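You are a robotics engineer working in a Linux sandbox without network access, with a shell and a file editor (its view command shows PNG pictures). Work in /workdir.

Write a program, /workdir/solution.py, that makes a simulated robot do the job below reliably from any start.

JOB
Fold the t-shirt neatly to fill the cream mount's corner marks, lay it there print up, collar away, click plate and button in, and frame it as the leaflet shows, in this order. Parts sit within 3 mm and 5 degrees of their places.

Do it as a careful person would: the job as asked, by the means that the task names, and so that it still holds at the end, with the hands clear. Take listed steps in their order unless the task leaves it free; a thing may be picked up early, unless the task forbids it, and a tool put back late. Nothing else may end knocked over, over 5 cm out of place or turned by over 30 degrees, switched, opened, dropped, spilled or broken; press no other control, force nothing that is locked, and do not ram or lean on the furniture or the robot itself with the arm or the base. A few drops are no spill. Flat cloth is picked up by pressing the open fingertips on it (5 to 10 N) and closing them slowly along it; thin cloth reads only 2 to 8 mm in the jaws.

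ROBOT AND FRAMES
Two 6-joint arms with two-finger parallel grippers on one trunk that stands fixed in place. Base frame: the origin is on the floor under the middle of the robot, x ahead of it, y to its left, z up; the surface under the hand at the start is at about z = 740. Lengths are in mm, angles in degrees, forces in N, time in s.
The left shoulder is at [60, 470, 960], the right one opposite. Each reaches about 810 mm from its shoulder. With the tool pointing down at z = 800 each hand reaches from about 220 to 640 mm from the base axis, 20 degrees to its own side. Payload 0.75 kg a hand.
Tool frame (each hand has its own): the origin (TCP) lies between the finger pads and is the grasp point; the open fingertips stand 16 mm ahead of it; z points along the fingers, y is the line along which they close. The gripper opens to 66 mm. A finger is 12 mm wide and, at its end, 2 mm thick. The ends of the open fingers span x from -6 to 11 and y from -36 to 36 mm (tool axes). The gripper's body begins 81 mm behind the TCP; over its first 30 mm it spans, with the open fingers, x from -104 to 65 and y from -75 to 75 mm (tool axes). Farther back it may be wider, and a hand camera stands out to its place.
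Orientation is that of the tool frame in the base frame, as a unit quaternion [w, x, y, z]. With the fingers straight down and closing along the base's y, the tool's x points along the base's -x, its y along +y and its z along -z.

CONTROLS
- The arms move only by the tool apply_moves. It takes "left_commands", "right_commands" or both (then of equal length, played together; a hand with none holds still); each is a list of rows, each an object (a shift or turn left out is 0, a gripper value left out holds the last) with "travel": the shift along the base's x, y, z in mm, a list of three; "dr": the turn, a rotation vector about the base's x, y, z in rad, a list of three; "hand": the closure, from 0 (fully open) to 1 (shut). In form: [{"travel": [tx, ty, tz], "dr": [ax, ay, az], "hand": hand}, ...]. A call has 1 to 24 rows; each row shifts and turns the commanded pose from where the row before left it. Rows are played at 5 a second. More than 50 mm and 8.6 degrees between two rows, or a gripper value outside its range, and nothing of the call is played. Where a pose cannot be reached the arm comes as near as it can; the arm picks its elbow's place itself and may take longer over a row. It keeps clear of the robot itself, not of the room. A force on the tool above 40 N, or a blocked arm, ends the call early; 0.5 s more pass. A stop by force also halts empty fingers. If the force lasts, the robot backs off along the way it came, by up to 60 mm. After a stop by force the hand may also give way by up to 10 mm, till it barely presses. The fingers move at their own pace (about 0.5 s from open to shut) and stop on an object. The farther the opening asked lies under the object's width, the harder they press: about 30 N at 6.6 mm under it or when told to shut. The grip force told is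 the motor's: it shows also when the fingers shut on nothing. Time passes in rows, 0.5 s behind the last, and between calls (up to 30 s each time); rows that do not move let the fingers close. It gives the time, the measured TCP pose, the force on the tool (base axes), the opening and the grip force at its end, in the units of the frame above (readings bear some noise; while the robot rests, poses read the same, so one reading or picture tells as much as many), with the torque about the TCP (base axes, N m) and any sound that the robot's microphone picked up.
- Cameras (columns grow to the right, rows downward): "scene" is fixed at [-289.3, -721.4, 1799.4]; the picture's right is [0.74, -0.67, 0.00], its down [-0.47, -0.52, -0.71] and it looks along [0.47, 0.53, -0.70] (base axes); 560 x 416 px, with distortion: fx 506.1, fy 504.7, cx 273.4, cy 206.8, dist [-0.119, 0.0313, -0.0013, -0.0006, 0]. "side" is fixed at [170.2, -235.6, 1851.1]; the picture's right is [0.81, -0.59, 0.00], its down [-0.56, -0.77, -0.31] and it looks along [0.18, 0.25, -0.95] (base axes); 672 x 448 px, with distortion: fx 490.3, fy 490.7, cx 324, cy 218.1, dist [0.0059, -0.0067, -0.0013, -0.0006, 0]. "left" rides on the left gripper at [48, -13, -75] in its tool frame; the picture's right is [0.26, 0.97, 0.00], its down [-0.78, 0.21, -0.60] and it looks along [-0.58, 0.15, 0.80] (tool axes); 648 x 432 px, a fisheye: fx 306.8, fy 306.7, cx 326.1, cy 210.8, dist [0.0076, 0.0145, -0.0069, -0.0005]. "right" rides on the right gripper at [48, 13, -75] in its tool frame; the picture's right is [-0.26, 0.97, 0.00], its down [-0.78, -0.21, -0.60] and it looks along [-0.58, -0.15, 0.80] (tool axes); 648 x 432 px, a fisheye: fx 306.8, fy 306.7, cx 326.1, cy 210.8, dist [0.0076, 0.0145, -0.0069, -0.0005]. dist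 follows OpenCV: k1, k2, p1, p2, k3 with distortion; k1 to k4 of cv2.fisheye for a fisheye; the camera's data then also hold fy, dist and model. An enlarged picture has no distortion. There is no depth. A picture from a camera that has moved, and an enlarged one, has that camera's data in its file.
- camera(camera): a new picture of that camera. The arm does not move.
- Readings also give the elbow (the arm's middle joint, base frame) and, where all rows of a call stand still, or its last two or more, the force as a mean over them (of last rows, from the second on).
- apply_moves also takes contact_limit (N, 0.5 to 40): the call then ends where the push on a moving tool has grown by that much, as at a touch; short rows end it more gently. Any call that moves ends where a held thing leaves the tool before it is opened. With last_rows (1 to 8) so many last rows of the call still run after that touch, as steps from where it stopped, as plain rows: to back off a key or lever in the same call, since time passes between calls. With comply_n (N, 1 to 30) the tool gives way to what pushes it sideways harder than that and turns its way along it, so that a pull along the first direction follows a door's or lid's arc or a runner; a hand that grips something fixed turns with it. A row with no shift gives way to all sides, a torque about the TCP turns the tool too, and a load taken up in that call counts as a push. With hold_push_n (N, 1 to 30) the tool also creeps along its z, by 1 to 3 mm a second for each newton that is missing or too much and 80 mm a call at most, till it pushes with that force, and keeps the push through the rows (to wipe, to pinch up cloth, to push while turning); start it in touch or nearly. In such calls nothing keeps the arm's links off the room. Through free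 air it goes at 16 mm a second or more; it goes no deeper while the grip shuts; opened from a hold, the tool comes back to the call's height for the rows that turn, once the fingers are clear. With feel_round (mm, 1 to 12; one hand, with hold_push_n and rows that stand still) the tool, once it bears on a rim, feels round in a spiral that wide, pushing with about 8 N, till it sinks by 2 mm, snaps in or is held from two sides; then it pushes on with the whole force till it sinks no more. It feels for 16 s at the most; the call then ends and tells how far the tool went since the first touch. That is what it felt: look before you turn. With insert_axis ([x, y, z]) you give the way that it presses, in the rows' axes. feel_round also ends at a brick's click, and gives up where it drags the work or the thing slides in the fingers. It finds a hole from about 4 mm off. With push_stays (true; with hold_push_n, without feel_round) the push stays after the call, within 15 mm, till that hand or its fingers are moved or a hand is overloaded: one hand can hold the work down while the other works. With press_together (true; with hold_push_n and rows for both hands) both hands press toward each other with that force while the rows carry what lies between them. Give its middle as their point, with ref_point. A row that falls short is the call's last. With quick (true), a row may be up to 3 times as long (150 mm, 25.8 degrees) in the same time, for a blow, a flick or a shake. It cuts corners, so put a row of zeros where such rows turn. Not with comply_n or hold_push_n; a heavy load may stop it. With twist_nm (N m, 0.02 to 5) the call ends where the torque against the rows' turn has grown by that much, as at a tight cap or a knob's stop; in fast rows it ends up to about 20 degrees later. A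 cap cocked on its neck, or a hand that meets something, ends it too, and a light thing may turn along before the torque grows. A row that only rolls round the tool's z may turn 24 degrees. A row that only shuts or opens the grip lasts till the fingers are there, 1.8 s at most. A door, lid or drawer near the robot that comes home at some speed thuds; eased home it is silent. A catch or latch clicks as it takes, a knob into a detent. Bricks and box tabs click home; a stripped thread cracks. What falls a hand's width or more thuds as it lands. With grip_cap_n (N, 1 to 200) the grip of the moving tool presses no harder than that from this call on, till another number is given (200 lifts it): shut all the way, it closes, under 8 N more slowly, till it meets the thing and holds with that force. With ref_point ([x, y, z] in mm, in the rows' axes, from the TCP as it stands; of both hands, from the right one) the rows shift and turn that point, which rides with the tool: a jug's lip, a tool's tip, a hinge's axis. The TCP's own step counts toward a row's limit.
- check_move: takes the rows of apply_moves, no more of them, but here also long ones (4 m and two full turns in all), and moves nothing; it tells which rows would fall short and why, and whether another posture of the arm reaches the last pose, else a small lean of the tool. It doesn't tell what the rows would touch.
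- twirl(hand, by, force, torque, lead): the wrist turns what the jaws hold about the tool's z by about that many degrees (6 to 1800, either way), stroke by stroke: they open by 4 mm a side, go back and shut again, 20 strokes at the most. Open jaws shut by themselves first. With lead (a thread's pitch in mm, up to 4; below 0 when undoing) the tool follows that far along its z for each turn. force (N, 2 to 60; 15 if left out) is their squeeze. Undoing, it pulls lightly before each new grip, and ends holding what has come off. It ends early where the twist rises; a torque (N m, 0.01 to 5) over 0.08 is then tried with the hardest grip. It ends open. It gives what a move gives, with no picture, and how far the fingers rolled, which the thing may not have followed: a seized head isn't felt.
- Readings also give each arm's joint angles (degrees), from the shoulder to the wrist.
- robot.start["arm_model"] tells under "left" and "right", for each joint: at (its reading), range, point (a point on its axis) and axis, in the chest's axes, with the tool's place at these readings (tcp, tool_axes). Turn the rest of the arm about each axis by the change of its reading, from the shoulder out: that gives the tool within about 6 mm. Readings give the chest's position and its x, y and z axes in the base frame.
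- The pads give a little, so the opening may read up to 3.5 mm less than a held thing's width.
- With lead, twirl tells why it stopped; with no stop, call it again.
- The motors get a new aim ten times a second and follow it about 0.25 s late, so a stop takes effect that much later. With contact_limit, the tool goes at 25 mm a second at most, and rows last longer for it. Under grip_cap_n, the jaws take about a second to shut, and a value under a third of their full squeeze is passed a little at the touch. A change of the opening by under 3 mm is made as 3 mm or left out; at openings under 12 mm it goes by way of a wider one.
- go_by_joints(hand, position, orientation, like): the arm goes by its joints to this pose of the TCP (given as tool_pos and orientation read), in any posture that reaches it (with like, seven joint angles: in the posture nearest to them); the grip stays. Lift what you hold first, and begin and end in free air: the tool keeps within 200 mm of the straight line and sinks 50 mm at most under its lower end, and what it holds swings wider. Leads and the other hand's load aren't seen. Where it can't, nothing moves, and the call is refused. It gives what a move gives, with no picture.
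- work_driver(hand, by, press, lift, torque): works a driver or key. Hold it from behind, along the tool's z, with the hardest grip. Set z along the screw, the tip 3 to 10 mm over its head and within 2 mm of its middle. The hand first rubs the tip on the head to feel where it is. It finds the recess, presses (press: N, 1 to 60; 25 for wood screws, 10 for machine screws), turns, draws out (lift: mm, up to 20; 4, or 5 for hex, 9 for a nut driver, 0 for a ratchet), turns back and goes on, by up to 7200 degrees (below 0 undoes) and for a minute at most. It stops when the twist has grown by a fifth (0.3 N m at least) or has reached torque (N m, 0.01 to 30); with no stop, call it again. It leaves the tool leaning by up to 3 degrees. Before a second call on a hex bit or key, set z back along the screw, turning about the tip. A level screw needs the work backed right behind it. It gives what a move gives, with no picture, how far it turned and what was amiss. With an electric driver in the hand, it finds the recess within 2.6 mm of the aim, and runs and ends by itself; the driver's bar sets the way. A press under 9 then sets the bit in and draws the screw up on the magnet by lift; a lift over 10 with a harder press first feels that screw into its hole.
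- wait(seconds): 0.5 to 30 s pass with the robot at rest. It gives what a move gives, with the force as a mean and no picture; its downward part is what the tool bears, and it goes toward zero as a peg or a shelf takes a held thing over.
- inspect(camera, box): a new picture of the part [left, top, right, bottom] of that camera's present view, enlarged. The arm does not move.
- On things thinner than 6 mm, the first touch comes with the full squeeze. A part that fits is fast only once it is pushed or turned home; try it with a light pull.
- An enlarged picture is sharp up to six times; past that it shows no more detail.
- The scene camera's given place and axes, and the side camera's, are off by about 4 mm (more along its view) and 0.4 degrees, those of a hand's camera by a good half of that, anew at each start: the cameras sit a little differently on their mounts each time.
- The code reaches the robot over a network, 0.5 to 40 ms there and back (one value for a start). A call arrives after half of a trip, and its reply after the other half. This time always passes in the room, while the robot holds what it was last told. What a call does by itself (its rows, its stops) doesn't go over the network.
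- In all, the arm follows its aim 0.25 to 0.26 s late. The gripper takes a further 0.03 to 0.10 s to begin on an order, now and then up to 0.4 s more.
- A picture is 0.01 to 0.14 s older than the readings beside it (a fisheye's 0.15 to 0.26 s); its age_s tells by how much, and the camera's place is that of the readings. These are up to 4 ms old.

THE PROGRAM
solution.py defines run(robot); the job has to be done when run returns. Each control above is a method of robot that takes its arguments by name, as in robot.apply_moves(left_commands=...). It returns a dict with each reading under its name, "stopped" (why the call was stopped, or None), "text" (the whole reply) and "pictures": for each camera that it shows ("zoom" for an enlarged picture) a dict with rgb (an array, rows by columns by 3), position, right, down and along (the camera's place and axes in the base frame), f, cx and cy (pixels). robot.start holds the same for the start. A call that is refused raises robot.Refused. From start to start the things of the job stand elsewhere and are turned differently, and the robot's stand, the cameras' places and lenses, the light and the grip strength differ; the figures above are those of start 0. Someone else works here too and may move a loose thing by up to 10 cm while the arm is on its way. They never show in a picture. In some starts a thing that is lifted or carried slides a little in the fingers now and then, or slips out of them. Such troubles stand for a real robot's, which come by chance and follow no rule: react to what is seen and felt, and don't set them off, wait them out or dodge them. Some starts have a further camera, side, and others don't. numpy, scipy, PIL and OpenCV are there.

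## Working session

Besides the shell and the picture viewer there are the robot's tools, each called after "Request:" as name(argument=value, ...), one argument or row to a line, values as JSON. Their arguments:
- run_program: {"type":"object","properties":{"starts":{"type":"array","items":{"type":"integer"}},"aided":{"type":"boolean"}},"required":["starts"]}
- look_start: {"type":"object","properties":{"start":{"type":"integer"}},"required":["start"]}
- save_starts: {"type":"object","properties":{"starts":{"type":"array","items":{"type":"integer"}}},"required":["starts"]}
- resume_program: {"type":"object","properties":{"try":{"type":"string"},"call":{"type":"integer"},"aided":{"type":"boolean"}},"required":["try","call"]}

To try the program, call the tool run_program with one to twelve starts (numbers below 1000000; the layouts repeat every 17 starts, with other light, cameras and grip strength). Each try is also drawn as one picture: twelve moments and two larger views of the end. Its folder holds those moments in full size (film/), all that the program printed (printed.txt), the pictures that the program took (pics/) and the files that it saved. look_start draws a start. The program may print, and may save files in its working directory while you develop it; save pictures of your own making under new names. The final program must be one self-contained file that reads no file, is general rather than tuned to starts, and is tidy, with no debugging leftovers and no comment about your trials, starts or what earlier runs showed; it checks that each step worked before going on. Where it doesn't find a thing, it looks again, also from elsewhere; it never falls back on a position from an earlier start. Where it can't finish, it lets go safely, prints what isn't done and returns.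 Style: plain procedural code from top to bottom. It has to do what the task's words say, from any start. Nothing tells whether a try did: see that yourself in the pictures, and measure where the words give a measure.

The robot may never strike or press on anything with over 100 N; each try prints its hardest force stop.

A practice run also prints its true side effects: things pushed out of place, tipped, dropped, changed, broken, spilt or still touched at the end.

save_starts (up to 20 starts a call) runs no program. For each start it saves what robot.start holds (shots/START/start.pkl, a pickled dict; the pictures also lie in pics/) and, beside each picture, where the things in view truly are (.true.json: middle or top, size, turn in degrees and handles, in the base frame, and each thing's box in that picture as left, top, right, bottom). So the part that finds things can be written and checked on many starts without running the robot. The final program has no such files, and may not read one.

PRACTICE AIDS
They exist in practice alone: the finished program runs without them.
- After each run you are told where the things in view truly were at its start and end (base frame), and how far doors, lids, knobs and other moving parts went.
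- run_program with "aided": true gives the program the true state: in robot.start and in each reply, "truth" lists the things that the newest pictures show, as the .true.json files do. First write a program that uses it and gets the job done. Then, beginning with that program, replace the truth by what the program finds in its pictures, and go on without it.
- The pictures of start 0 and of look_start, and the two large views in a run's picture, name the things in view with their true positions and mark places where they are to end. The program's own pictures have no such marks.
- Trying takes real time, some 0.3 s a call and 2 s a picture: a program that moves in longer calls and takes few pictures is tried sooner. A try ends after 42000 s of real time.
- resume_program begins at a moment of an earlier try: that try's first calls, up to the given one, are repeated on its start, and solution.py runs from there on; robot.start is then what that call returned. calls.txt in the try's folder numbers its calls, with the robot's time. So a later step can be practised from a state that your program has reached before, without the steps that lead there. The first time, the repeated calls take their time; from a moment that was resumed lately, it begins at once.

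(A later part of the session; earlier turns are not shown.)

View /tmp/m.png

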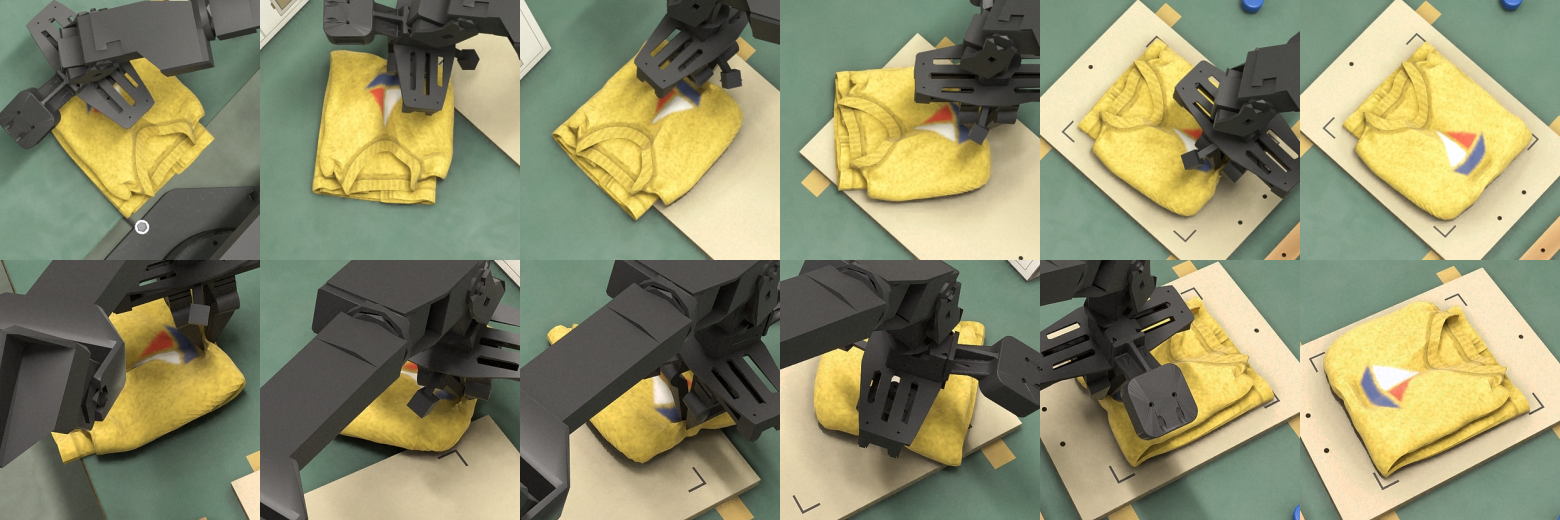

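```bash
cd /workdir && wc -l dev/*.py dev/*.txt && cat dev/base.py dev/p_7fold.py dev/tow.txt
```

```text
    69 dev/an.py
   292 dev/base.py
   117 dev/devtools.py
    18 dev/geo.py
   196 dev/p_1vision.py
   206 dev/p_2calib.py
   195 dev/p_3things.py
   409 dev/p_4parts.py
   121 dev/p_5frame.py
   153 dev/p_6shirt.py
   340 dev/p_7fold.py
    31 dev/p_8run.py
    17 dev/e034.txt
     9 dev/e050.txt
     5 dev/full.txt
     6 dev/full_noside.txt
    16 dev/tow.txt
  2200 total
"""Folds the t-shirt onto the mount, clicks plate and button in and sets the frame round it."""
import re
from types import SimpleNamespace

import cv2
import numpy as np
from scipy.optimize import least_squares
from scipy.spatial import cKDTree
from scipy.spatial.transform import Rotation

HANDS = ('left', 'right')
SIDE = {'left': 1, 'right': -1}
UP = np.array([0.0, 0.0, 1.0])
TABLE = 740.0
BOARD = TABLE + 9
TIP = 16.0
UPPER_ARM, FOREARM, WRIST, ELBOW_SET = 305.9, 300.0, 199.8, 11.3
STIFFNESS = 1000 * np.array([230, 230, 200, 80, 80, 80])

robot = None
S = SimpleNamespace()


class Stuck(Exception):
    """A step of the job could not be done."""


# ---------------------------------------------------------------- geometry

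def vec(*a):
    return np.array(a, float)


def norm(v):
    return float(np.linalg.norm(v))


def unit(v):
    return np.asarray(v, float) / max(norm(v), 1e-9)


def turn(rotation_vector):
    return Rotation.from_rotvec(rotation_vector).as_matrix()


def rotvec(R):
    return Rotation.from_matrix(R).as_rotvec()


def about_up(angle):
    return turn(UP * np.radians(angle))


def heading(angle):
    return about_up(angle)[:, 0]


def angle_of(v):
    return float(np.degrees(np.arctan2(v[1], v[0])))


def nearest(angle, to, period=180):
    return to + (angle - to + period / 2) % period - period / 2


def level(p, z=TABLE):
    return vec(p[0], p[1], z)


def mirrored(half):
    return np.vstack([half, (half * (1, -1))[::-1]])


def attitude(yaw=0.0, lean=(0.0, 0.0)):
    """Fingers down, turned by yaw from closing along y, tips leaning toward lean (degrees, in x and y)."""
    return turn(np.radians([lean[1], -lean[0], 0.0])) @ about_up(yaw) @ np.diag([-1.0, 1.0, -1.0])


# ---------------------------------------------------------------- the arms

def shoulder(hand):
    return vec(60, 470 * SIDE[hand], 960)


def bearing(hand, p):
    return angle_of(np.asarray(p, float) - shoulder(hand))


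def posture(hand, p, R):
    """Elbow and wrist for a tool pose, and the arm's margin to being stretched out or straight in the wrist."""
    wrist = p - WRIST * R[:, 2]
    w = wrist - shoulder(hand)
    d, outward = norm(w), unit(level(w, 0))
    spread = np.arccos(np.clip((UPPER_ARM ** 2 + d * d - FOREARM ** 2) / (2 * UPPER_ARM * d), -1, 1))
    tilt = np.arctan2(norm(w[:2]), w[2]) - spread
    elbow = shoulder(hand) + UPPER_ARM * (np.sin(tilt) * outward + np.cos(tilt) * UP)
    forearm_lean, tool_lean = (np.degrees(np.arctan2(v @ outward, -v[2])) for v in (wrist - elbow, R[:, 2]))
    return elbow, wrist, min(UPPER_ARM + FOREARM - 4 - d, 4 * (67 + ELBOW_SET - np.degrees(tilt)), forearm_lean - tool_lean)


def arm_effects(hand, p, R, point):
    """Shift of a point on the tool and turn of the tool, for a radian of each joint and a mm of the arm's foot."""
    elbow, wrist, _ = posture(hand, p, R)
    across, forearm = heading(bearing(hand, wrist) + 90), unit(wrist - elbow)
    axes = [(shoulder(hand), UP), (shoulder(hand), across), (elbow, across), (wrist, forearm),
            (wrist, unit(np.cross(forearm, R[:, 2]))), (wrist, R[:, 2])]
    return np.c_[np.transpose([np.r_[np.cross(axis, point - origin), axis] for origin, axis in axes]), np.eye(6, 3)]


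def offset_pose(hand, p, R, sign):
    """From a pose as read to the true one (sign 1) or back (sign -1)."""
    x = sign * arm_effects(hand, p, R, p) @ S.arm_error[hand]
    return p + x[:3], turn(x[3:]) @ R


def read_pose(hand):
    w, x, y, z = S.now[hand + '_orientation']
    return vec(*S.now[hand + '_tool_pos']), Rotation.from_quat([x, y, z, w]).as_matrix()


def pose(hand):
    """True place of the fingertips' middle, and attitude."""
    p, R = offset_pose(hand, *read_pose(hand), 1)
    return p + TIP * R[:, 2], R


def tip_of(hand):
    return pose(hand)[0]


def aim_of(hand):
    return S.aim[hand][0]


def force(hand):
    return vec(*S.now[hand + '_contact_force'])


def gap(hand):
    return S.now[hand + '_finger_gap']


def note(reply):
    S.now.update({k: v for k, v in reply.items() if k != 'pictures'})
    S.clicks += bool(re.search(r'heard.*(snap|click)', reply['text']))
    return reply


def command_for(hand, p, R, push):
    """The pose to command so that the arm comes to read p, R while its fingertips push down with a force.

    It leads by the joints' sag, by their friction and by how far they yield to that force.
    """
    J = arm_effects(hand, p, R, p)[:, :6]
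    before, Q = S.reading[hand]
    weights = np.repeat([1, 200], 3)
    turned = np.linalg.lstsq(J * weights[:, None], np.r_[p - before, rotvec(R @ Q.T)] * weights, rcond=0.02)[0]
    S.sense[hand], S.reading[hand] = np.clip(S.sense[hand] + np.degrees(turned) / 0.12, -1, 1), (p, R)
    elbow, wrist, _ = posture(hand, p, R)
    reach, forearm = norm((wrist - shoulder(hand))[:2]), norm((wrist - elbow)[:2])
    sag, play = vec(0, -0.0024 * reach, -0.002 * forearm, 0, 0, 0), vec(0.28, 0.0013 * reach, 0.0019 * forearm, 0.06, 0.12, 0.28)
    yielded = -push * arm_effects(hand, p, R, p + TIP * R[:, 2])[2, :6] / STIFFNESS
    lead = J @ (np.radians(sag + play * S.sense[hand]) + yielded)
    return p + lead[:3], turn(lead[3:]) @ R


def take_stand(hand, keep_aim=False):
    """Reckons the next rows from where the hand has got to."""
    if not keep_aim:
        S.aim[hand], S.push[hand] = pose(hand), 0.0
    S.reading[hand] = read_pose(hand)
    S.sent[hand] = command_for(hand, *read_pose(hand), S.push[hand])


def begin(given):
    global robot
    robot = given
    S.now, S.reading, S.sent, S.aim, S.opening, S.push = {}, {}, {}, {}, {}, {}
    S.sense = {h: np.zeros(6) for h in HANDS}
    S.arm_error = {h: np.zeros(9) for h in HANDS}
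    S.lens_error = {name: np.zeros(6) for name in robot.start['pictures']}
    S.cameras = {name: {**c, 'rgb': None, 'size': c['rgb'].shape[1::-1]} for name, c in robot.start['pictures'].items()}
    S.tint = {name: tint_of(c) for name, c in robot.start['pictures'].items()}
    S.clicks, S.shirt_laid, S.seen = 0, False, {}
    note(robot.start)
    for h in HANDS:
        take_stand(h)
        S.opening[h] = min(gap(h), 66.0)


def spare_reach(hand, tip, R):
    return posture(hand, tip - TIP * R[:, 2], R)[2]


def within_reach(hand, tip, R):
    """The attitude, leant outward or inward as little as the arm needs to get to this point."""
    axis, leant = heading(bearing(hand, tip) - 90), []
    for angle in sorted(range(-35, 55), key=abs):
        leant.append(turn(np.radians(angle) * axis) @ R)
        if spare_reach(hand, tip, leant[-1]) > 8:
            return leant[-1]
    return max(leant, key=lambda each: spare_reach(hand, tip, each))


def way(tip=None, R=None, opening=None, push=0.0, speed=240.0, rows=1):
    """A waypoint of the fingertips; place, attitude and opening stay as they are if left out."""
    return SimpleNamespace(state=(tip, R, opening, push), speed=speed, rows=rows)


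def wrist_turn(hand, start, end):
    """The turn about the vertical between two poses, the way round that the wrist's range allows."""
    first, last = (nearest(angle_of(-R[:, 0]), bearing(hand, tip), 360) for tip, R, *_ in (start, end))
    return last - first


def plan(legs):
    """Poses, openings and pushes, row by row, for legs that each give a waypoint by hand. The hands keep in step."""
    hands = [h for h in HANDS if any(h in leg for leg in legs)]
    at = {h: (*S.aim[h], S.opening[h], S.push[h]) for h in hands}
    steps = []
    for leg in legs:
        to = {**at, **{h: tuple(old if new is None else new for old, new in zip(at[h], w.state)) for h, w in leg.items()}}
        spin = {h: wrist_turn(h, at[h], to[h]) for h in hands}
        lean = {h: rotvec(about_up(-spin[h]) @ to[h][1] @ at[h][1].T) for h in hands}
        n = int(np.ceil(max(max(w.rows, norm(to[h][0] - at[h][0]) * 5 / w.speed - 1e-6, np.hypot(spin[h], np.degrees(norm(lean[h]))) / 8)
                            for h, w in leg.items())))
        for s in np.arange(1, n + 1) / n:
            step = {}
            for h in hands:
                tip, opening, push = (at[h][i] + s * (to[h][i] - at[h][i]) for i in (0, 2, 3))
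                step[h] = (tip, within_reach(h, tip, about_up(s * spin[h]) @ turn(s * lean[h]) @ at[h][1]), opening, push)
            steps.append(step)
        at = to
    return steps


def rows_for(step):
    """Command rows by hand that lead to one planned step, each within a row's limits."""
    moves = {}
    for h, (tip, R, opening, push) in step.items():
        p, Q = command_for(h, *offset_pose(h, tip - TIP * R[:, 2], R, -1), push)
        moves[h] = (p - S.sent[h][0], rotvec(Q @ S.sent[h][1].T), 1 - float(np.clip(opening, 0, 66)) / 66)
        S.sent[h], S.aim[h], S.opening[h], S.push[h] = (p, Q), (tip, R), opening, push
    n = 1 + int(max(max(norm(shift) / 49.9, np.degrees(norm(spin)) / 8.55) for shift, spin, _ in moves.values()))
    return n * [{h: {'travel': (shift / n).tolist(), 'dr': (spin / n).tolist(), 'hand': closure}
                 for h, (shift, spin, closure) in moves.items()}]


def move(legs, **options):
    """Plays the legs, going on past any step that falls short. False if the robot was stopped."""
    steps = plan(legs)
    hands = list(steps[0])
    while steps:
        rows = [(index, row) for index, step in enumerate(steps) for row in rows_for(step)]
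        for played in (rows[first:first + 24] for first in range(0, len(rows), 24)):
            reply = note(robot.apply_moves(**{h + '_commands': [row[h] for _, row in played] for h in hands}, **options))
            short = re.search(r'out of reach.*?row (\d+)', reply['text'])
            if short or reply['stopped']:
                break
        for h in hands:
            take_stand(h, keep_aim=not reply['stopped'])
        if reply['stopped']:
            return False
        steps = steps[played[int(short[1]) - 1 if short else -1][0] + 1:]
    return True


def go(hand, *ways, **options):
    return move([{hand: w} for w in ways], **options)


def go_both(*pairs, **options):
    return move([dict(zip(HANDS, pair)) for pair in pairs], **options)


def settle(*hands, within=1.5, degrees=1.0, rounds=3):
    """Goes on toward their aims till the hands rest there."""
    for _ in range(rounds):
        off = [h for h in hands if norm((aim_of(h) - tip_of(h)) * (1, 1, 0.6)) > within
               or np.degrees(norm(rotvec(S.aim[h][1] @ pose(h)[1].T))) > degrees]
        if not off or not move([{h: way() for h in off}]):
            break


def home_in(hand, tip, R, within=0.6):
    """Comes down to a pose, each time by the same way, so that the joints' friction errs alike and can be allowed for."""
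    aside = 5 * heading(bearing(hand, tip) + 135)
    for _ in range(3):
        go(hand, way(tip + aside + 8 * UP, R), way(), way(tip + 8 * UP), way(tip, speed=20))
        if norm((tip_of(hand) - tip)[:2]) < within:
            break
    S.aim[hand] = level(tip_of(hand), tip[2]), pose(hand)[1]


# ---------------------------------------------------------------- handling cloth

TRAIL, BEND = 100.0, 70.0


def level_grip(hand, point, yaw):
    """An attitude near this yaw that reaches a point with both fingertips level."""
    outward = bearing(hand, point)
    for share in np.linspace(0, 1, 7):
        turned = yaw + share * (nearest(outward, yaw) - yaw)
        for lean in range(0, 46 if share == 1 else 21, 2):
            R = attitude(turned, lean * heading(nearest(turned, outward)))
            if spare_reach(hand, point, R) > 12:
                return R
    return R


def holds_cloth(*hands, least=0.8):
    return all(least < gap(h) < 20 for h in hands)


def touching(point, R, opening):
    """Where the fingertips' middle is when their lowest corner rests on a point."""
    rise = max(3 * R[2, 0], -8.7 * R[2, 0]) + opening / 2 * abs(R[2, 1])
    return point + rise * UP - level(R[:, 0], 0) * (3 - 12 * np.clip(R[2, 0], -0.33, 0.33))


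def pinch(spots, opening, thickness=3, push=7):
    """Pinches up cloth. spots gives by hand a point on the surface under it, an attitude and the way into the cloth."""
    for attempt in range(3):
        def tips(width, rise, **options):
            return {h: way(touching(point + 4 * attempt * inward, R, width) + rise * UP, R, width, **options)
                    for h, (point, R, inward) in spots.items()}

        move([tips(opening, 30 if attempt else 90), tips(opening, thickness + 12)])
        settle(*spots, within=2.5, degrees=1.5, rounds=2)
        move([tips(opening, thickness / 2, rows=2), tips(opening, thickness / 2, push=push - 1, rows=2),
              tips(0, thickness / 3, push=push, rows=4), tips(0, thickness / 3, push=push - 1, rows=2)])
        say('pinch', [(h, aim_of(h), tip_of(h) - aim_of(h), round(force(h)[2]), gap(h)) for h in spots])
        move([{h: way(tip_of(h) + 16 * UP + 10 * inward, rows=2) for h, (_, _, inward) in spots.items()}])
        spots = {h: spot for h, spot in spots.items() if not holds_cloth(h, least=min(thickness / 4, 1.8))}
        if not spots:
            return True
        push += 2
    return False


def release(*hands, opening=30, away=None):
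    """Opens the fingers and draws them out of the cloth."""
    away = away or {h: 0 * UP for h in hands}
    move([{h: way() for h in hands}, {h: way(opening=opening) for h in hands},
          {h: way(aim_of(h) + away[h] - 30 * S.aim[h][1][:, 2], speed=100) for h in hands}])


def swing(ends, heights, n, speed):
    """Carries what the hands hold over to their end poses in pointed arcs, which do not drag the cloth. False if it slips."""
    legs = [{h: way(S.aim[h][0] + s * (tip - S.aim[h][0]) + (1 - abs(2 * s - 1)) * heights[h] * UP,
                    turn(s * rotvec(R @ S.aim[h][1].T)) @ S.aim[h][1], speed=speed) for h, (tip, R) in ends.items()}
            for s in (1 - np.cos(np.linspace(0, np.pi, n + 1)[1:])) / 2]
    return move(legs) and holds_cloth(*ends)


def draw_heap(heap):
    """Drags the heap by its sleeve tip, off what lies under it and till the left hand can reach its hem corner."""
    shift = next((shift for shift in np.arange(60, 400, 10)[:, None] * heading(100)
                  if norm((heap.corner + shift - shoulder('left'))[:2]) < 640), 150 * heading(130))
    point = heap.sleeve + heap.R @ vec(-10, -14, 0)
    end = level(point + shift + 40 * unit(shift), TABLE + 14)
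    frame_beyond(end[1] + 25)
    hand = min(HANDS, key=lambda h: max(norm((each - shoulder(h))[:2]) for each in (point, end)))
    if pinch({hand: (point, level_grip(hand, point, nearest(heap.yaw + 45, bearing(hand, point))), heading(heap.yaw - 130))}, 26):
        go(hand, way(end, speed=150))
    release(hand)
    stand_back(hand)


def scooping(point, inward):
    """An attitude of the right hand with its outer finger well below the inner one, so that it gets under an edge."""
    leant = [within_reach('right', point, attitude(angle_of(inward) - 90, side * inward)) for side in range(30, -1, -5)]
    R = next((each for each in leant if spare_reach('right', point, each) > 8 and each[2, 2] < -0.64), leant[-1])
    return next((each for each in (R @ about_up(spin) for spin in range(40)) if each[2, 1] > 0.45), R @ about_up(40))


def take_corner(heap):
    """Takes the hem corner that sticks out of the heap in the left hand. False if the heap has been moved or the pinch fails."""
    corner = heap.corner + heap.R @ vec(10, -9, 0)
    R = level_grip('left', corner, heap.yaw - 65)
    go('left', way(corner + 90 * UP, R, 36))
    return (not has_moved(heap) and pinch({'left': (corner, R, heading(heap.yaw - 50))}, 36)
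            and go('left', way(corner + 25 * UP + 15 * heading(heap.yaw + 117), attitude(heap.yaw - 60, 38 * heading(heap.yaw - 62))))
            and holds_cloth('left'))


def scoop_corner(heap):
    """Takes the hem corner on top of the heap in the right hand. A thick grip holds the sleeve under it too, and is given up."""
    inward, depth = heading(heap.yaw + 73), 0
    for _ in range(3):
        start, end = (on_shirt(heap, 70.5, -140, 766 - 4.5 * depth) + (inset + 3 * depth) * inward for inset in (8, 14))
        R = scooping(end, inward)
        go('right', way(start + 70 * UP - 20 * inward, R, 38 + 3 * depth), way(start + 35 * UP))
        settle('right', within=2, degrees=2, rounds=2)
        go('right', way(start, speed=80), way(end), way(opening=0, rows=3), way(rows=2))
        say('scoop', depth, tip_of('right') - aim_of('right'), gap('right'))
        if gap('right') > 3.25:
            go('right', way(opening=30, rows=2), way(start - 15 * inward + 10 * UP, speed=80))
            depth -= 0.8
        elif go('right', way(end + 50 * UP)) and holds_cloth('right'):
            return
        else:
            depth += 1


def over_lane(hand, x, y, z, lean, speed=240):
    """A waypoint ahead of the table's edge and to the hand's own side of the line that the shirt is laid along."""
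    return way(vec(S.edge + x, S.lane + SIDE[hand] * y, z), attitude(0, (lean, -SIDE[hand] * lean)), speed=speed)


def lay_out(span):
    """Lifts the shirt by its hem corners and lays it toward the robot, so that it lies face down, collar away. False if it slips."""
    y = span / 2
    stations = ((147, 90, 950, 20), (177, y, 1130, 20), (292, y, 1100, 20), (302, y, 1070, 20),
                (217, y, 950, 12), (127, y, 840, 4), (27, y, 765, 0), (12, y, 752, 0, 60))
    return move([{h: over_lane(h, *station) for h in HANDS} for station in stations]) and holds_cloth(*HANDS)


def lay_out_alone(hand):
    """Lays the shirt out by one hem corner: trails it till the other corner hangs just over its place, then lays the hem over sideways."""
    arc = [(45, 240 * np.sin(angle) - 105, 752 + 228 * np.cos(angle), 20 * np.cos(angle), 150) for angle in np.radians(range(0, 91, 15))]
    go(hand, *[over_lane(hand, *station) for station in [(200, 20, 1150, 20), (280, -20, 1110, 20), (200, -60, 1020, 20), *arc]])


def pinch_hem(shirt, hand):
    """Pinches up a corner of the hem, which lies along the table's near edge, and leans out of the other hand's way."""
    side = SIDE[hand]
    corner = farthest(shirt.line, vec(S.edge + 25, S.lane + 115 * side, TABLE), vec(-1, side, 0), 85)
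    point = vec(max(corner[0] + 14, S.mount[0] - 219, 255), corner[1] - 11 * side, TABLE)
    pinch({hand: (point, level_grip(hand, point, 0), unit(vec(1, -side, 0)))}, 24)
    go(hand, way(R=attitude(0, (5, -22 * side))))


def take_hem():
    """Takes the heap by its hem corners; by the left one at least."""
    for _ in range(4):
        heap = clear_way()
        if take_corner(heap):
            return scoop_corner(heap)
        release('left')
        stand_back('left')
    raise Stuck('the hem could not be taken')


def lay_down(span):
    """Lays out the shirt that the hands hold, and lets it go. False if only one hand held it to the end."""
    by_both = holds_cloth(*HANDS) and lay_out(span)
    if by_both:
        release(*HANDS, opening=24)
    else:
        holder, other = sorted(HANDS, key=holds_cloth, reverse=True)
        say('ALONE', holder, gap('left'), gap('right'))
        release(other)
        stand_back(other)
        if holds_cloth(holder):
            lay_out_alone(holder)
        release(holder, opening=24)
    stand_back(*HANDS)
    return by_both


def spread_shirt():
    """Gives the shirt as it lies flat, face down and collar away, with nothing else in its way.

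    Till it does, it is taken by its hem again; if it lies tangled, by one corner, so that it hangs free.
    """
    take_hem()
    say('caught', caught())
    S.watched = fold_zone()
    for span in [244] + 6 * [214]:
        by_both, shirt = lay_down(span), find_laid()
        if by_both and np.percentile(shirt.misses, 90) < 13:
            return shirt
        for h in ['left'] if by_both and np.percentile(shirt.misses, 90) > 45 else HANDS:
            pinch_hem(shirt, h)
    raise Stuck('the shirt could not be spread out')


def fold_in(shirt, side, grips, crease):
    """Folds one side of the shirt in. grips tells by hand how far from the hem and from the middle it is taken."""
    yaw, inward = angle_of(shirt.R[:, 0]), -side * shirt.R[:, 1]
    spots, ends, heights = {}, {}, {}
    for h, (s, d) in grips.items():
        point = on_shirt(shirt, s, side * d)
        R = level_grip(h, point, yaw - side * 15 * (s > 100))
        spots[h], heights[h] = (point, R, inward), 0.85 * (d - crease)
        ends[h] = (on_shirt(shirt, s + 4 * (s > 100), side * (2 * crease - d), TABLE + 18), R)
    pinch(spots, 24)
    if any(holds_cloth(h) for h in grips):
        swing({h: end for h, end in ends.items() if holds_cloth(h)}, heights, 6, 140)
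    release(*grips, opening=22, away={h: 6 * inward for h in grips})
    stand_back(*grips)


def fold_sides(shirt):
    """Folds each side in, the nearer hand at the sleeve and the other near the hem, as near as the robot's body lets it."""
    for near, far, folded in (('left', 'right', ['left']), ('right', 'left', HANDS)):
        side = SIDE[near]
        sleeve = min(widest(shirt, side, 212, 270)[0], 235)
        s, d = hem_corner(shirt, side)
        hem = max(s + 14, 286 - on_shirt(shirt, 0, side * d)[0])
        fold_in(shirt, side, {h: (s, side_edge(shirt, s, side) - 11) for h, s in ((near, sleeve), (far, hem))}, FOLD + 7.5)
        follow(shirt, folded)


def mend_sides(shirt):
    """Folds in what still sticks out at the sides."""
    for h in 2 * HANDS:
        s, d = widest(shirt, SIDE[h], 8, 310)
        if d > FOLD + 18:
            say('MEND', h, round(s), round(d))
            fold_in(shirt, SIDE[h], {h: (max(s, 18), d - 9)}, min(FOLD + 5, d - 25))
            follow(shirt, HANDS)


def fold_in_half(shirt):
    """Folds the collar end over onto the hem, a shoulder in each hand. If one slips, the other lays it back."""
    lengths = (shirt.line - shirt.origin) @ shirt.R[:, 0]
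    hem, collar = np.percentile(lengths, 3), lengths.max()
    s = collar - 36
    askew = np.diff([side_edge(shirt, each, 1) - side_edge(shirt, each, -1) for each in (s, hem + 25)])[0] / 2
    spots, ends = {}, {}
    for h in HANDS:
        d = SIDE[h] * (side_edge(shirt, s, SIDE[h]) - 9)
        point = on_shirt(shirt, s, d)
        outward = bearing(h, point)
        spots[h] = (point, within_reach(h, point - 15 * UP, attitude(outward, 22 * heading(outward))), -shirt.R @ unit(vec(1, SIDE[h], 0)))
        ends[h] = (on_shirt(shirt, hem + 28, d + askew, TABLE + 22), attitude(-SIDE[h] * 100, (0, -SIDE[h] * 29)))
    say('half', round(hem), round(collar), round(askew))
    if pinch(spots, 26, 8) and not swing(ends, dict.fromkeys(HANDS, 125), 10, 180):
        say('SLIPPED')
        height = 0.4 * norm((aim_of('left') - spots['left'][0])[:2]) - (aim_of('left')[2] - TABLE) / 2
        swing({h: (point + 14 * UP + 8 * shirt.R[:, 0], R) for h, (point, R, _) in spots.items()}, dict.fromkeys(HANDS, max(height, 0)), 10, 180)
    release(*HANDS, opening=26, away={h: shirt.R @ vec(-6, 4 * SIDE[h], 0) for h in HANDS})
    stand_back(*HANDS)


def fold_shirt():
    shirt = spread_shirt()
    fold_sides(shirt)
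    for _ in range(3):
        mend_sides(shirt)
        fold_in_half(shirt)
        packet = find_packet(on_shirt(shirt, 85, 0, TABLE + 9), 0)
        if packet.length < 2 * MARKS[0] + 30:
            return packet
        follow(shirt, HANDS)
    raise Stuck('the shirt could not be folded in half')


def tow_route(axle, goal):
    """Places and headings of a hand that leads the packet, which trails it like a cart, round two bends till it faces the robot."""
    far = goal[0] + BEND
    first = min(axle[1] - goal[1] - BEND, far - axle[0])
    return [(vec(far - radius, y, TABLE + 28) + radius * heading(angle + 90) + TRAIL * heading(angle), angle)
            for radius, y, start in ((first, axle[1] - first, 0), (BEND, goal[1] + BEND, -90)) for angle in np.linspace(start, start - 90, 13)]


def tow_to_mount(packet):
    """Draws the packet by its fold onto the mount, with half a turn. Where it slips, it is taken again."""
    lead = packet.length / 2 - 8
    route = tow_route(packet.middle + vec(lead - TRAIL, 0, 0), on_mount(TRAIL + 8 - lead, -4))
    for _ in range(4):
        ahead = heading(packet.yaw)
        point = level(packet.middle + (packet.length / 2 - 8) * ahead)
        point[2] = ground_under(point)[0]
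        there = (pinch({'right': (point, level_grip('right', point, packet.yaw + 90), ahead * -0.5)}, 32, 12)
                 and go('right', *[way(place, attitude(angle + 88), speed=140) for place, angle in route],
                        way(on_mount(-lead, 0, BOARD + 15), attitude(-90), speed=60)) and holds_cloth('right'))
        at = tip_of('right')
        release('right', opening=18, away={'right': vec(-4, 0, 0)})
        stand_back('right')
        if there or norm((at - on_mount(-lead, 0))[:2]) < 25:
            return
        say('SLIPPED')
        route = route[np.argmin([norm(place - at) for place, _ in route]):]
        packet = find_packet(level(at - lead * heading(route[0][1]), TABLE + 9), route[0][1])
    raise Stuck('the shirt did not get to the mount')


def nudge(packet, gain):
    """Slides the packet to the middle of the marks and turns it square, under the spread fingertips.

    Its layers give, so the hand goes farther by a gain.
    """
    start = level(packet.middle, BOARD + 11)
    end, R, push = start + gain * level(S.mount - start, 0), level_grip('right', start, 0), 2 + 3 * gain
    go('right', way(start + 70 * UP, R, 66), way(start + 25 * UP))
    settle('right', within=2)
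    go('right', way(start, speed=60), way(push=push, rows=2),
       way(end, about_up(-gain * packet.yaw) @ R, push=push, speed=50, rows=5), way(push=push, rows=2))
    say('nudged', tip_of('right') - aim_of('right'))
    go('right', way(end + 50 * UP, speed=100))
    stand_back('right')


def square_up(within):
    """Sees to it that the packet lies in the corner marks, within so many mm and half as many degrees if it can."""
    gain, before = 1.1, np.inf
    for attempt in range(6):
        packet = find_packet(on_mount(0, 0, BOARD + 9), 0)
        say('laid', laid())
        off = max(norm((packet.middle - S.mount)[:2]), 2 * abs(packet.yaw))
        if off < max(within, 3 * attempt + 1):
            return
        gain, before = gain + 0.6 * (off > 0.7 * before), off
        nudge(packet, gain)
    raise Stuck('the shirt does not lie in the corner marks')


def lay_on_mount(packet):
    S.watched = S.mount
    tow_to_mount(packet)
    S.shirt_laid = True
    square_up(6)


def clear_way():
    """Moves frame, plate and button from where the shirt is to be folded. Gives the heap, ready to be taken.

    A part that does not show may lie under the heap, which is then drawn aside.
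    """
    S.edge, S.lane = max(S.mount[0] - 225, 270), np.clip(0, S.mount[1] + 240, S.mount[1] + 420)
    for _ in range(4):
        frame_beyond(S.lane + 175)
        parked, heap = all([park_part(name) for name in HOLES]), find_heap()
        if parked and norm((heap.corner - shoulder('left'))[:2]) < 665:
            return heap
        if heap.sleeve[1] < S.mount[1] + 520:
            draw_heap(heap)
    raise Stuck('the shirt is out of reach' if parked else 'plate or button was not found')
def look(name):
    for cam in fixed_cameras(): snap(name, aim_of('right') - 70 * heading(angle_of(-S.aim['right'][1][:, 0]) - 88) - 10 * UP, 105, cam)
def run(r):
    dev_begin(r,'060_start385',130)
    def f():
        packet = find_packet(vec(S.edge+80, S.lane, TABLE+9), 0); S.watched = S.mount
        lead = packet.length / 2 - 8
        route = tow_route(packet.middle + vec(lead - TRAIL, 0, 0), on_mount(TRAIL + 8 - lead, -4))
        ahead = heading(packet.yaw); point = level(packet.middle + lead * ahead)
        pinch({'right': (point, level_grip('right', point, packet.yaw + 90), ahead * -0.5)}, 32, 12); look('tow')
        for part in (route[:7], route[7:13], route[13:20], route[20:]):
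            go('right', *[way(place, attitude(angle + 88), speed=140) for place, angle in part]); look('tow')
        go('right', way(on_mount(-lead, 0, BOARD + 15), attitude(-90), speed=60))
        release('right', opening=18, away={'right': vec(-4, 0, 0)}); stand_back('right')
        for cam in fixed_cameras(): snap('tow', S.mount+15*UP, 105, cam)
    main(r,f); done()
```

```bash
cd /workdir && cat dev/p_8run.py dev/p_6shirt.py dev/devtools.py dev/full.txt dev/full_noside.txt; cat tools/b
```

```text
# ---------------------------------------------------------------- the job

def let_go():
    """Sets down whatever the hands still hold and takes them out of the way."""
    for h in HANDS:
        if S.opening[h] == 0 and gap(h) > 0.8:
            go(h, way(level(aim_of(h), TABLE + 10), speed=100), contact_limit=8)
        go(h, way(opening=max(gap(h) + 12, 30), rows=3))
    stand_back(*HANDS)


def run(given):
    begin(given)
    to_do = ['fold the shirt', 'lay it on the mount', 'click the plate in', 'click the button in', 'set the frame']
    try:
        calibrate()
        packet = fold_shirt()
        to_do.pop(0)
        lay_on_mount(packet)
        to_do.pop(0)
        for name in ('plate', 'button'):
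            click_in(name)
            to_do.pop(0)
        square_up(16)
        set_frame()
        print('Done.')
    except (Stuck, robot.Refused) as trouble:
        print('Not done: %s (%s).' % (', '.join(to_do), trouble))
        let_go()


# ---------------------------------------------------------------- seeing the shirt

def cloth(m):
    """Mask of the shirt on a chart; in sunlight parts of its yellow are bleached."""
    off = m.points - S.mount
    beside_mount = (abs(off[..., :2]) > MOUNT + 20).any(-1) & (off[..., 0] < 180)
    bleached = (m.rgb[..., 0] >= 250) & (m.rgb[..., 1] >= 235) & (beside_mount | (m.rgb[..., 1] >= 245) & (m.rgb[..., 2] < 190))
    mask = opened(closed(yellow(m.rgb) | bleached, 3), 7 / m.step)
    patches = cv2.connectedComponents(mask.astype(np.uint8))[1]
    return mask & (np.bincount(patches.ravel(), opened(yellow(m.rgb), 3).ravel()) * m.step ** 2 > 700)[patches]


def find_shirt(centre, half=240, step=1.0):
    """The shirt's outline and area. Where an arm hides it from the overhead camera, the other camera fills in."""
    for _ in range(2):
        mask, hidden = False, True
        for name in fixed_cameras():
            m = chart(view(name, centre, np.max(half)), centre, half, step)
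            mask = mask | hidden & cloth(m)
            hidden = opened(~mask & ~green(m.rgb) & (m.rgb.max(-1) < 125), 25 / step)
            if not (hidden & (cv2.dilate(mask.astype(np.uint8), disc(12 / step)) > 0)).any() and mask.any():
                break
        lines = [line for line in outlines(m, closed(mask, 5 / step)) if area(line) > 8000]
        if lines:
            return SimpleNamespace(line=lines[0], area=area(lines[0]))
        stand_back(*HANDS)
        half = np.max(half) + 150
    raise Stuck('the shirt was not found')


def along(polygon, step=3.0):
    """Points along a closed, level polygon."""
    polygon = np.c_[polygon, np.zeros(len(polygon))]
    return np.vstack([np.linspace(a, b, int(norm(b - a) / step) + 1, endpoint=False) for a, b in zip(polygon, np.roll(polygon, -1, 0))])


def fit_shape(line, model, guesses):
    """Origin and axes at which a model's points fit an outline best, and how far they lie off it."""
    tree, fits = cKDTree(line), []
    for origin, R in guesses:
        for _ in range(30):
            misses, index = tree.query(origin + model @ R.T)
            weights = 1 / (1 + (misses / 8) ** 2)
            a, b = np.average(model, 0, weights), np.average(line[index], 0, weights)
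            H = (line[index] - b).T @ ((model - a) * weights[:, None])
            R = about_up(angle_of((H[0, 0] + H[1, 1], H[1, 0] - H[0, 1])))
            origin = b - R @ a
        fits.append(SimpleNamespace(origin=origin, R=R, misses=misses))
    return min(fits, key=lambda fit: np.minimum(fit.misses, 25).mean())


def centred(line, model, yaws):
    return [(line.mean(0) - about_up(yaw) @ model.mean(0), about_up(yaw)) for yaw in yaws]


def farthest(line, near, direction, within=30):
    """The outline's tip in a direction, among its points near a place."""
    distance = np.linalg.norm((line - near)[:, :2], axis=1)
    points = line[distance < max(within, distance.min() + 5)]
    reach = points @ unit(direction)
    return points[reach > reach.max() - 1.5].mean(0)


HEAP = along(vec([0, 2], [-24, -36], [-22, -59], [55, -148], [96, -156], [127, -151], [171, -107], [180, -60], [171, 1],
                 [134, -1], [62, -13], [36, -24]))
FOLD = 69.0
FLAT = along(mirrored(vec([0, 126], [198, 130], [200, 156], [260, 156], [290, 140], [345, 42], [332, 18])))


def find_heap():
    """The heap's pose, the hem corner that sticks out of it and its sleeve tip."""
    S.watched = find_shirt(on_mount(-20, 300, TABLE + 5), (200, 320), 2.0).line.mean(0)
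    stand_back(*HANDS)
    line = find_shirt(S.watched, 170).line
    heap = fit_shape(line, HEAP, centred(line, HEAP, range(0, 360, 20)))
    heap.line, heap.yaw = line, angle_of(heap.R[:, 0])
    heap.corner = level(farthest(line, heap.origin, heap.R @ heading(130)))
    heap.sleeve = level(farthest(line, on_shirt(heap, 180, 0), heap.R @ heading(50), 45))
    say('heap', heap.origin, round(heap.yaw, 1), (heap.corner - heap.origin) @ heap.R, (heap.sleeve - heap.origin) @ heap.R, np.percentile(heap.misses, [50, 90]))
    return heap


def has_moved(heap):
    """Whether cloth shows well outside the outline that the heap had."""
    m = chart(view(fixed_cameras()[0], heap.line.mean(0), 220), heap.line.mean(0), 220, 2.0)
    before = heap.line[:, :2].astype(np.float32)
    line = np.vstack([heap.line] + [each for each in outlines(m, cloth(m)) if area(each) > 3000])
    outside = [cv2.pointPolygonTest(before, (float(x), float(y)), True) < -10 for x, y, _ in line[::3]]
    say('moved', sum(outside))
    return sum(outside) > 8


def on_shirt(shirt, s, d, z=TABLE):
    return level(shirt.origin + shirt.R @ vec(s, d, 0), z)


def side_edge(shirt, s, side):
    """How far from the middle line the shirt's edge lies on one side, this far from the hem."""
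    local = (shirt.line - shirt.origin) @ shirt.R
    off = abs(local[:, 0] - s)
    return (side * local[off < off.min() + 6, 1]).max()


def fold_zone():
    return vec(S.edge + 170, S.lane, TABLE + 5)


def fit_laid(shirt, model, guesses):
    """Fits a model to the outline of the laid-out shirt, and runs its middle line through the collar.

    The line keeps a little to the left, since the right side, folded last, makes the thicker edge.
    """
    vars(shirt).update(vars(fit_shape(shirt.line, model, guesses)))
    collar = np.mean([farthest(shirt.line, on_shirt(shirt, 345, 40 * side), shirt.R[:, 0], 28) for side in (1, -1)], 0)
    shirt.R = about_up(angle_of(collar + 4 * shirt.R[:, 1] - shirt.origin))


def find_laid():
    """The shirt as it lies spread out, face down."""
    shirt = find_shirt(fold_zone())
    fit_laid(shirt, FLAT, centred(shirt.line, FLAT, (-20, 0, 20)))
    say('flat', shirt.origin, round(angle_of(shirt.R[:, 0]), 1), round(shirt.area), np.percentile(shirt.misses, [50, 90, 100]), edges(shirt))
    return shirt


def follow(shirt, folded):
    """Measures the shirt anew after the sides of these hands have been folded in."""
    right, left = (FOLD if h in folded else np.inf for h in HANDS[::-1])
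    shirt.line = find_shirt(fold_zone()).line
    fit_laid(shirt, np.clip(FLAT, (-np.inf, -right, 0), (np.inf, left, 0)), [(shirt.origin, shirt.R)])
    say('edges', shirt.origin, round(angle_of(shirt.R[:, 0]), 1), edges(shirt))


def widest(shirt, side, first, last):
    """Where on a stretch of one side the edge stands out farthest: how far from the hem and from the middle line."""
    local = (shirt.line - shirt.origin) @ shirt.R
    s, d = local[(local[:, 0] > first) & (local[:, 0] < last), :2].T * vec([1], [side])
    return s[d > d.max() - 4].mean(), d.max()


def hem_corner(shirt, side):
    """How far from the hem and from the middle line the hem's corner on one side lies."""
    s, d, _ = (farthest(shirt.line, on_shirt(shirt, 0, side * 126), shirt.R @ vec(-1, side, 0), 45) - shirt.origin) @ shirt.R
    return s, side * d


def find_packet(centre, toward):
    shirt = find_shirt(centre, 170)
    packet = box_round(shirt.line, toward)
    say('packet', packet.middle - centre, 'yaw %.1f size %.0f %.0f fill %.2f' % (packet.yaw, packet.length, packet.width, shirt.area / packet.length / packet.width))
    return packet


# ---- development harness
import pickle, time, os, sys, glob, copy, json
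class Logged:
    def __init__(s, r, n=0):
        s.r, s.n, s.start, s.Refused = r, n, r.start, r.Refused
        s.t0 = time.time(); s.pending = False
        s.log = open('log.txt', 'w')
    def flush(s):
        if s.pending:
            os.makedirs('state', exist_ok=True)
            pickle.dump({**vars(S), **s.after}, open('state/%d.pkl' % s.n, 'wb'))
    def __getattr__(s, name):
        f = getattr(s.r, name)
        def call(**k):
            s.flush()
            t = time.time(); rep = f(**k); s.n += 1; s.pending = True
            s.after = copy.deepcopy({k: getattr(S, k) for k in ('sent', 'aim', 'opening', 'sense', 'reading', 'push')})
            s.after['_fix'] = [(h, not rep['stopped']) for h in HANDS if h + '_commands' in k]
            o = {a: (len(b) if a.endswith('commands') else b) for a, b in k.items()}
            line = '#%d %s %s real %.1f/%.0f' % (s.n, name, o, time.time() - t, time.time() - s.t0)
            if 'time_s' in rep:
                line += ' t=%.1f' % rep['time_s']
                for h in HANDS:
                    if h + '_commands' in k or name == 'wait':
                        S.now.update({a: b for a, b in rep.items() if a != 'pictures'}); line += ' | %s %s e%s F%s g%.1f' % (h[0], tip_of(h).round().astype(int).tolist(), (tip_of(h) - aim_of(h)).round(1).tolist(), [round(f) for f in rep[h + '_contact_force']], rep[h + '_finger_gap'])
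                extra = [l for l in rep['text'].split('\n') if not l.startswith(('time_s', 'left_', 'right_', 'chest')) and 'joints allow' not in l and not l.startswith('stops so far') or 'stopped' in l]
                line += ' ' + str(extra) if extra else ''
            if rep.get('stopped'): line += ' STOP ' + str(rep['stopped'])
            s.log.write(line + '\n'); s.log.flush()
            os.makedirs('shots', exist_ok=True)
            for c, p in rep.get('pictures', {}).items():
                q = dict(p); q['rgb'] = cv2.imencode('.jpg', p['rgb'][:, :, ::-1], [cv2.IMWRITE_JPEG_QUALITY, 97])[1]
                pickle.dump({'cam': q, 'name': k.get('camera'), 'zoom': c == 'zoom', 'now': {a: b for a, b in S.now.items() if a not in ('text', 'arm_model')}, 'truth': rep.get('truth'), 'S': {a: b for a, b in vars(S).items() if a not in ('now', 'truth')}}, open('shots/%d.pkl' % s.n, 'wb'))
            if name == 'camera' and sys._getframe(2).f_code.co_name in ('two_views', 'look_from') and hasattr(S, 'lane'): keep('frame3', rep['pictures'][k['camera']])
            if name == 'inspect':
                fr = sys._getframe(1); names = []
                while fr: names.append(fr.f_code.co_name); fr = fr.f_back
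                tag = next(n for n in names if n not in ('enlarged', 'view', 'find_shirt', 'close_look', 'lying_frame', 'sight_frame', 'two_views') and n[0] != '<')
                if tag not in ('look_for', 'calibrate', 'snap'): keep(tag.replace('_', '') + {'scene': '2', 'left': '3'}.get(k['camera'], ''), rep['pictures']['zoom'])
            if rep.get('truth'): S.truth = {**getattr(S, 'truth', {}), **{t['name'].split()[-1]: t for t in rep['truth']}}
            return rep
        return call
def say(*a):
    robot.log.write(' '.join(str(x) for x in a) + '\n'); robot.log.flush()
def dev_begin(r, run=None, call=0, state=None):
    global robot
    np.set_printoptions(precision=1, suppress=True, linewidth=200)
    if run is None:
        begin(Logged(r))
    else:
        robot = Logged(r, call)
        vars(S).update(pickle.load(open('/workdir/runs/%s/state/%d.pkl' % (run, state or call), 'rb')))
        vars(S).setdefault('clicks', 0); vars(S).setdefault('seen', {}); vars(S).setdefault('shirt_laid', False); vars(S).setdefault('watched', S.mount)
        for h, keep_aim in vars(S).pop('_fix'): take_stand(h, keep_aim)
    if r.start.get('truth'): S.truth = {**getattr(S, 'truth', {}), **{t['name'].split()[-1]: t for t in r.start['truth']}}
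def keep(name, c):
    cv2.imwrite('v_%03d_%s.png' % (robot.n, name), c['rgb'][:, :, ::-1]); return c
def snap(name, centre=(460, 30, 745), half=230, cam=None):
    return keep(name, view(cam or fixed_cameras()[0], vec(*centre), half))
def shirt():
    t = S.truth['t-shirt']; say('shirt', {k: t.get(k) for k in ('centre', 'own_corners', 'neck', 'lies_open', 'top_z')}); return t
def edges(shirt): return [[round(side_edge(shirt, s, side)) for s in (15, 100, 180, 255, 310)] for side in (1, -1)]
def caught():
    snap('held', aim_of('right'), 150)
    if not hasattr(S, 'truth'): return
    own = vec(*S.truth['t-shirt']['own_corners']); return own[0] - tip_of('right'), own[3] - tip_of('right'), own[1] - tip_of('left')
def laid():
    snap('oblique', S.mount, 140, fixed_cameras()[-1])
    if not hasattr(S, 'truth'): return
    t = S.truth['t-shirt']; return (vec(*t['corners']) - S.mount)[:, :2].round().tolist(), vec(*t['neck']) - S.mount, t['top_z']
def main(r, *steps):
    try:
        for step in steps: step()
        say('FINISHED')
    except Stuck as e: say('STUCK', e); print('STUCK', e)
    except Exception:
        import traceback; say('CRASH', traceback.format_exc()); print('CRASH')
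def rigid(): main(robot, lambda: click_in('plate'), lambda: click_in('button'), set_frame)
def start_no(): return int(os.getcwd().split('start')[-1].split('_')[0])
def run_no(): return int(os.path.basename(os.getcwd()).split('_')[0])
def layout_truth():
    th = {}
    for f in glob.glob('/workdir/shots/%d/pics/*.true.json' % (start_no() % 17)):
        for t in json.load(open(f))['things']: th[t['name'].split()[-1]] = t
    S.truth = {**th, **getattr(S, 'truth', {})}
def done(): robot.flush()
def angles(hand, p, R):
    e, w, spare = posture(hand, p, R); az = bearing(hand, w); o = heading(az)
    up = np.degrees(np.arctan2((e - shoulder(hand)) @ o, (e - shoulder(hand))[2])); fore = np.arctan2((w - e) @ o, (w - e)[2])
    roll, pitch, spin = Rotation.from_matrix((about_up(az) @ turn([0, fore, 0])).T @ R).as_euler('ZYZ', degrees=True)
    return vec(az, up - ELBOW_SET, np.degrees(fore) - up + ELBOW_SET, roll, pitch, spin, spare)
def body_points(tip, R, opening):
    op = opening / 2; P = []
    for lo, hi in (((-25, -77, -100), (25, 77, -65)), ((-110, -27, -135), (-45, 27, -92)), ((42, -25, -92), (67, 25, -68)), ((-35, -35, -230), (35, 35, -100)), ((-27, -op - 26, -62), (27, op + 26, -50)), ((-6, -op - 2, 14), (8, op + 2, 16))):
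        P.append(np.stack(np.meshgrid(*[np.linspace(a, b, max(2, int((b - a) / 14) + 1)) for a, b in zip(lo, hi)]), -1).reshape(-1, 3))
    return np.vstack(P) @ R.T + tip - TIP * R[:, 2]
_plan = plan
def plan(legs):
    from scipy.spatial import cKDTree
    steps = _plan(legs); worst = 999; told = set()
    for i, st in enumerate(steps):
        for h, (tip, R, g, _) in st.items():
            q = angles(h, tip - TIP * R[:, 2], R)
            if h not in told and not (q[6] > -1 and 12 < q[4] < 125 and abs(q[5]) < 173 and abs(q[3]) < 100 and q[2] < 172): say('UNREACHABLE', h, i, tip, q); told.add(h)
        both = [(st.get(h) or (*S.aim[h], S.opening[h]))[:3] for h in HANDS]
        if norm(both[0][0] - both[1][0]) < 330:
            d = cKDTree(body_points(*both[0])).query(body_points(*both[1]))[0].min()
            if d < worst: worst, k = d, i
    if worst < 22: say('CLOSE', round(worst), 'row', k)
    return steps
def true_part(name, part):
    t = getattr(S, 'truth', {}).get(name)
    if not t: return ''
    MT={0:(410,-247),1:(510,-248),2:(510,-348),3:(460,-198),4:(510,-448),5:(460,-298),6:(460,-298),7:(460,-298),8:(460,-498),9:(510,-248),10:(510,-248),11:(510,-248),12:(460,-198),13:(460,-298),14:(560,-398),15:(460,-298),16:(510,-248)}
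    return 'TRUE tilt %d err %s' % (t['tilt'], part.top - 8.5 * part.R[:, 2] - (vec(*t['centre']) + S.mount - vec(*MT[start_no() % 17], BOARD)))
job = run
def run(r):
    global begin
    dev_begin(r); begin=lambda g: None
    main(r,lambda: job(robot)); done()
job = run
def run(r):
    global begin
    if start_no() % 3 == 0: r.start['pictures'].pop('side', None)
    dev_begin(r); begin=lambda g: None
    main(r,lambda: job(robot)); done()
#!/bin/bash
# usage: tools/b exp.py  (experiment on stdin if no file)
cd /workdir
cat dev/base.py $(ls dev/p_*.py 2>/dev/null) dev/devtools.py > solution.py
cat >> solution.py
python3 -m py_compile solution.py && date
```

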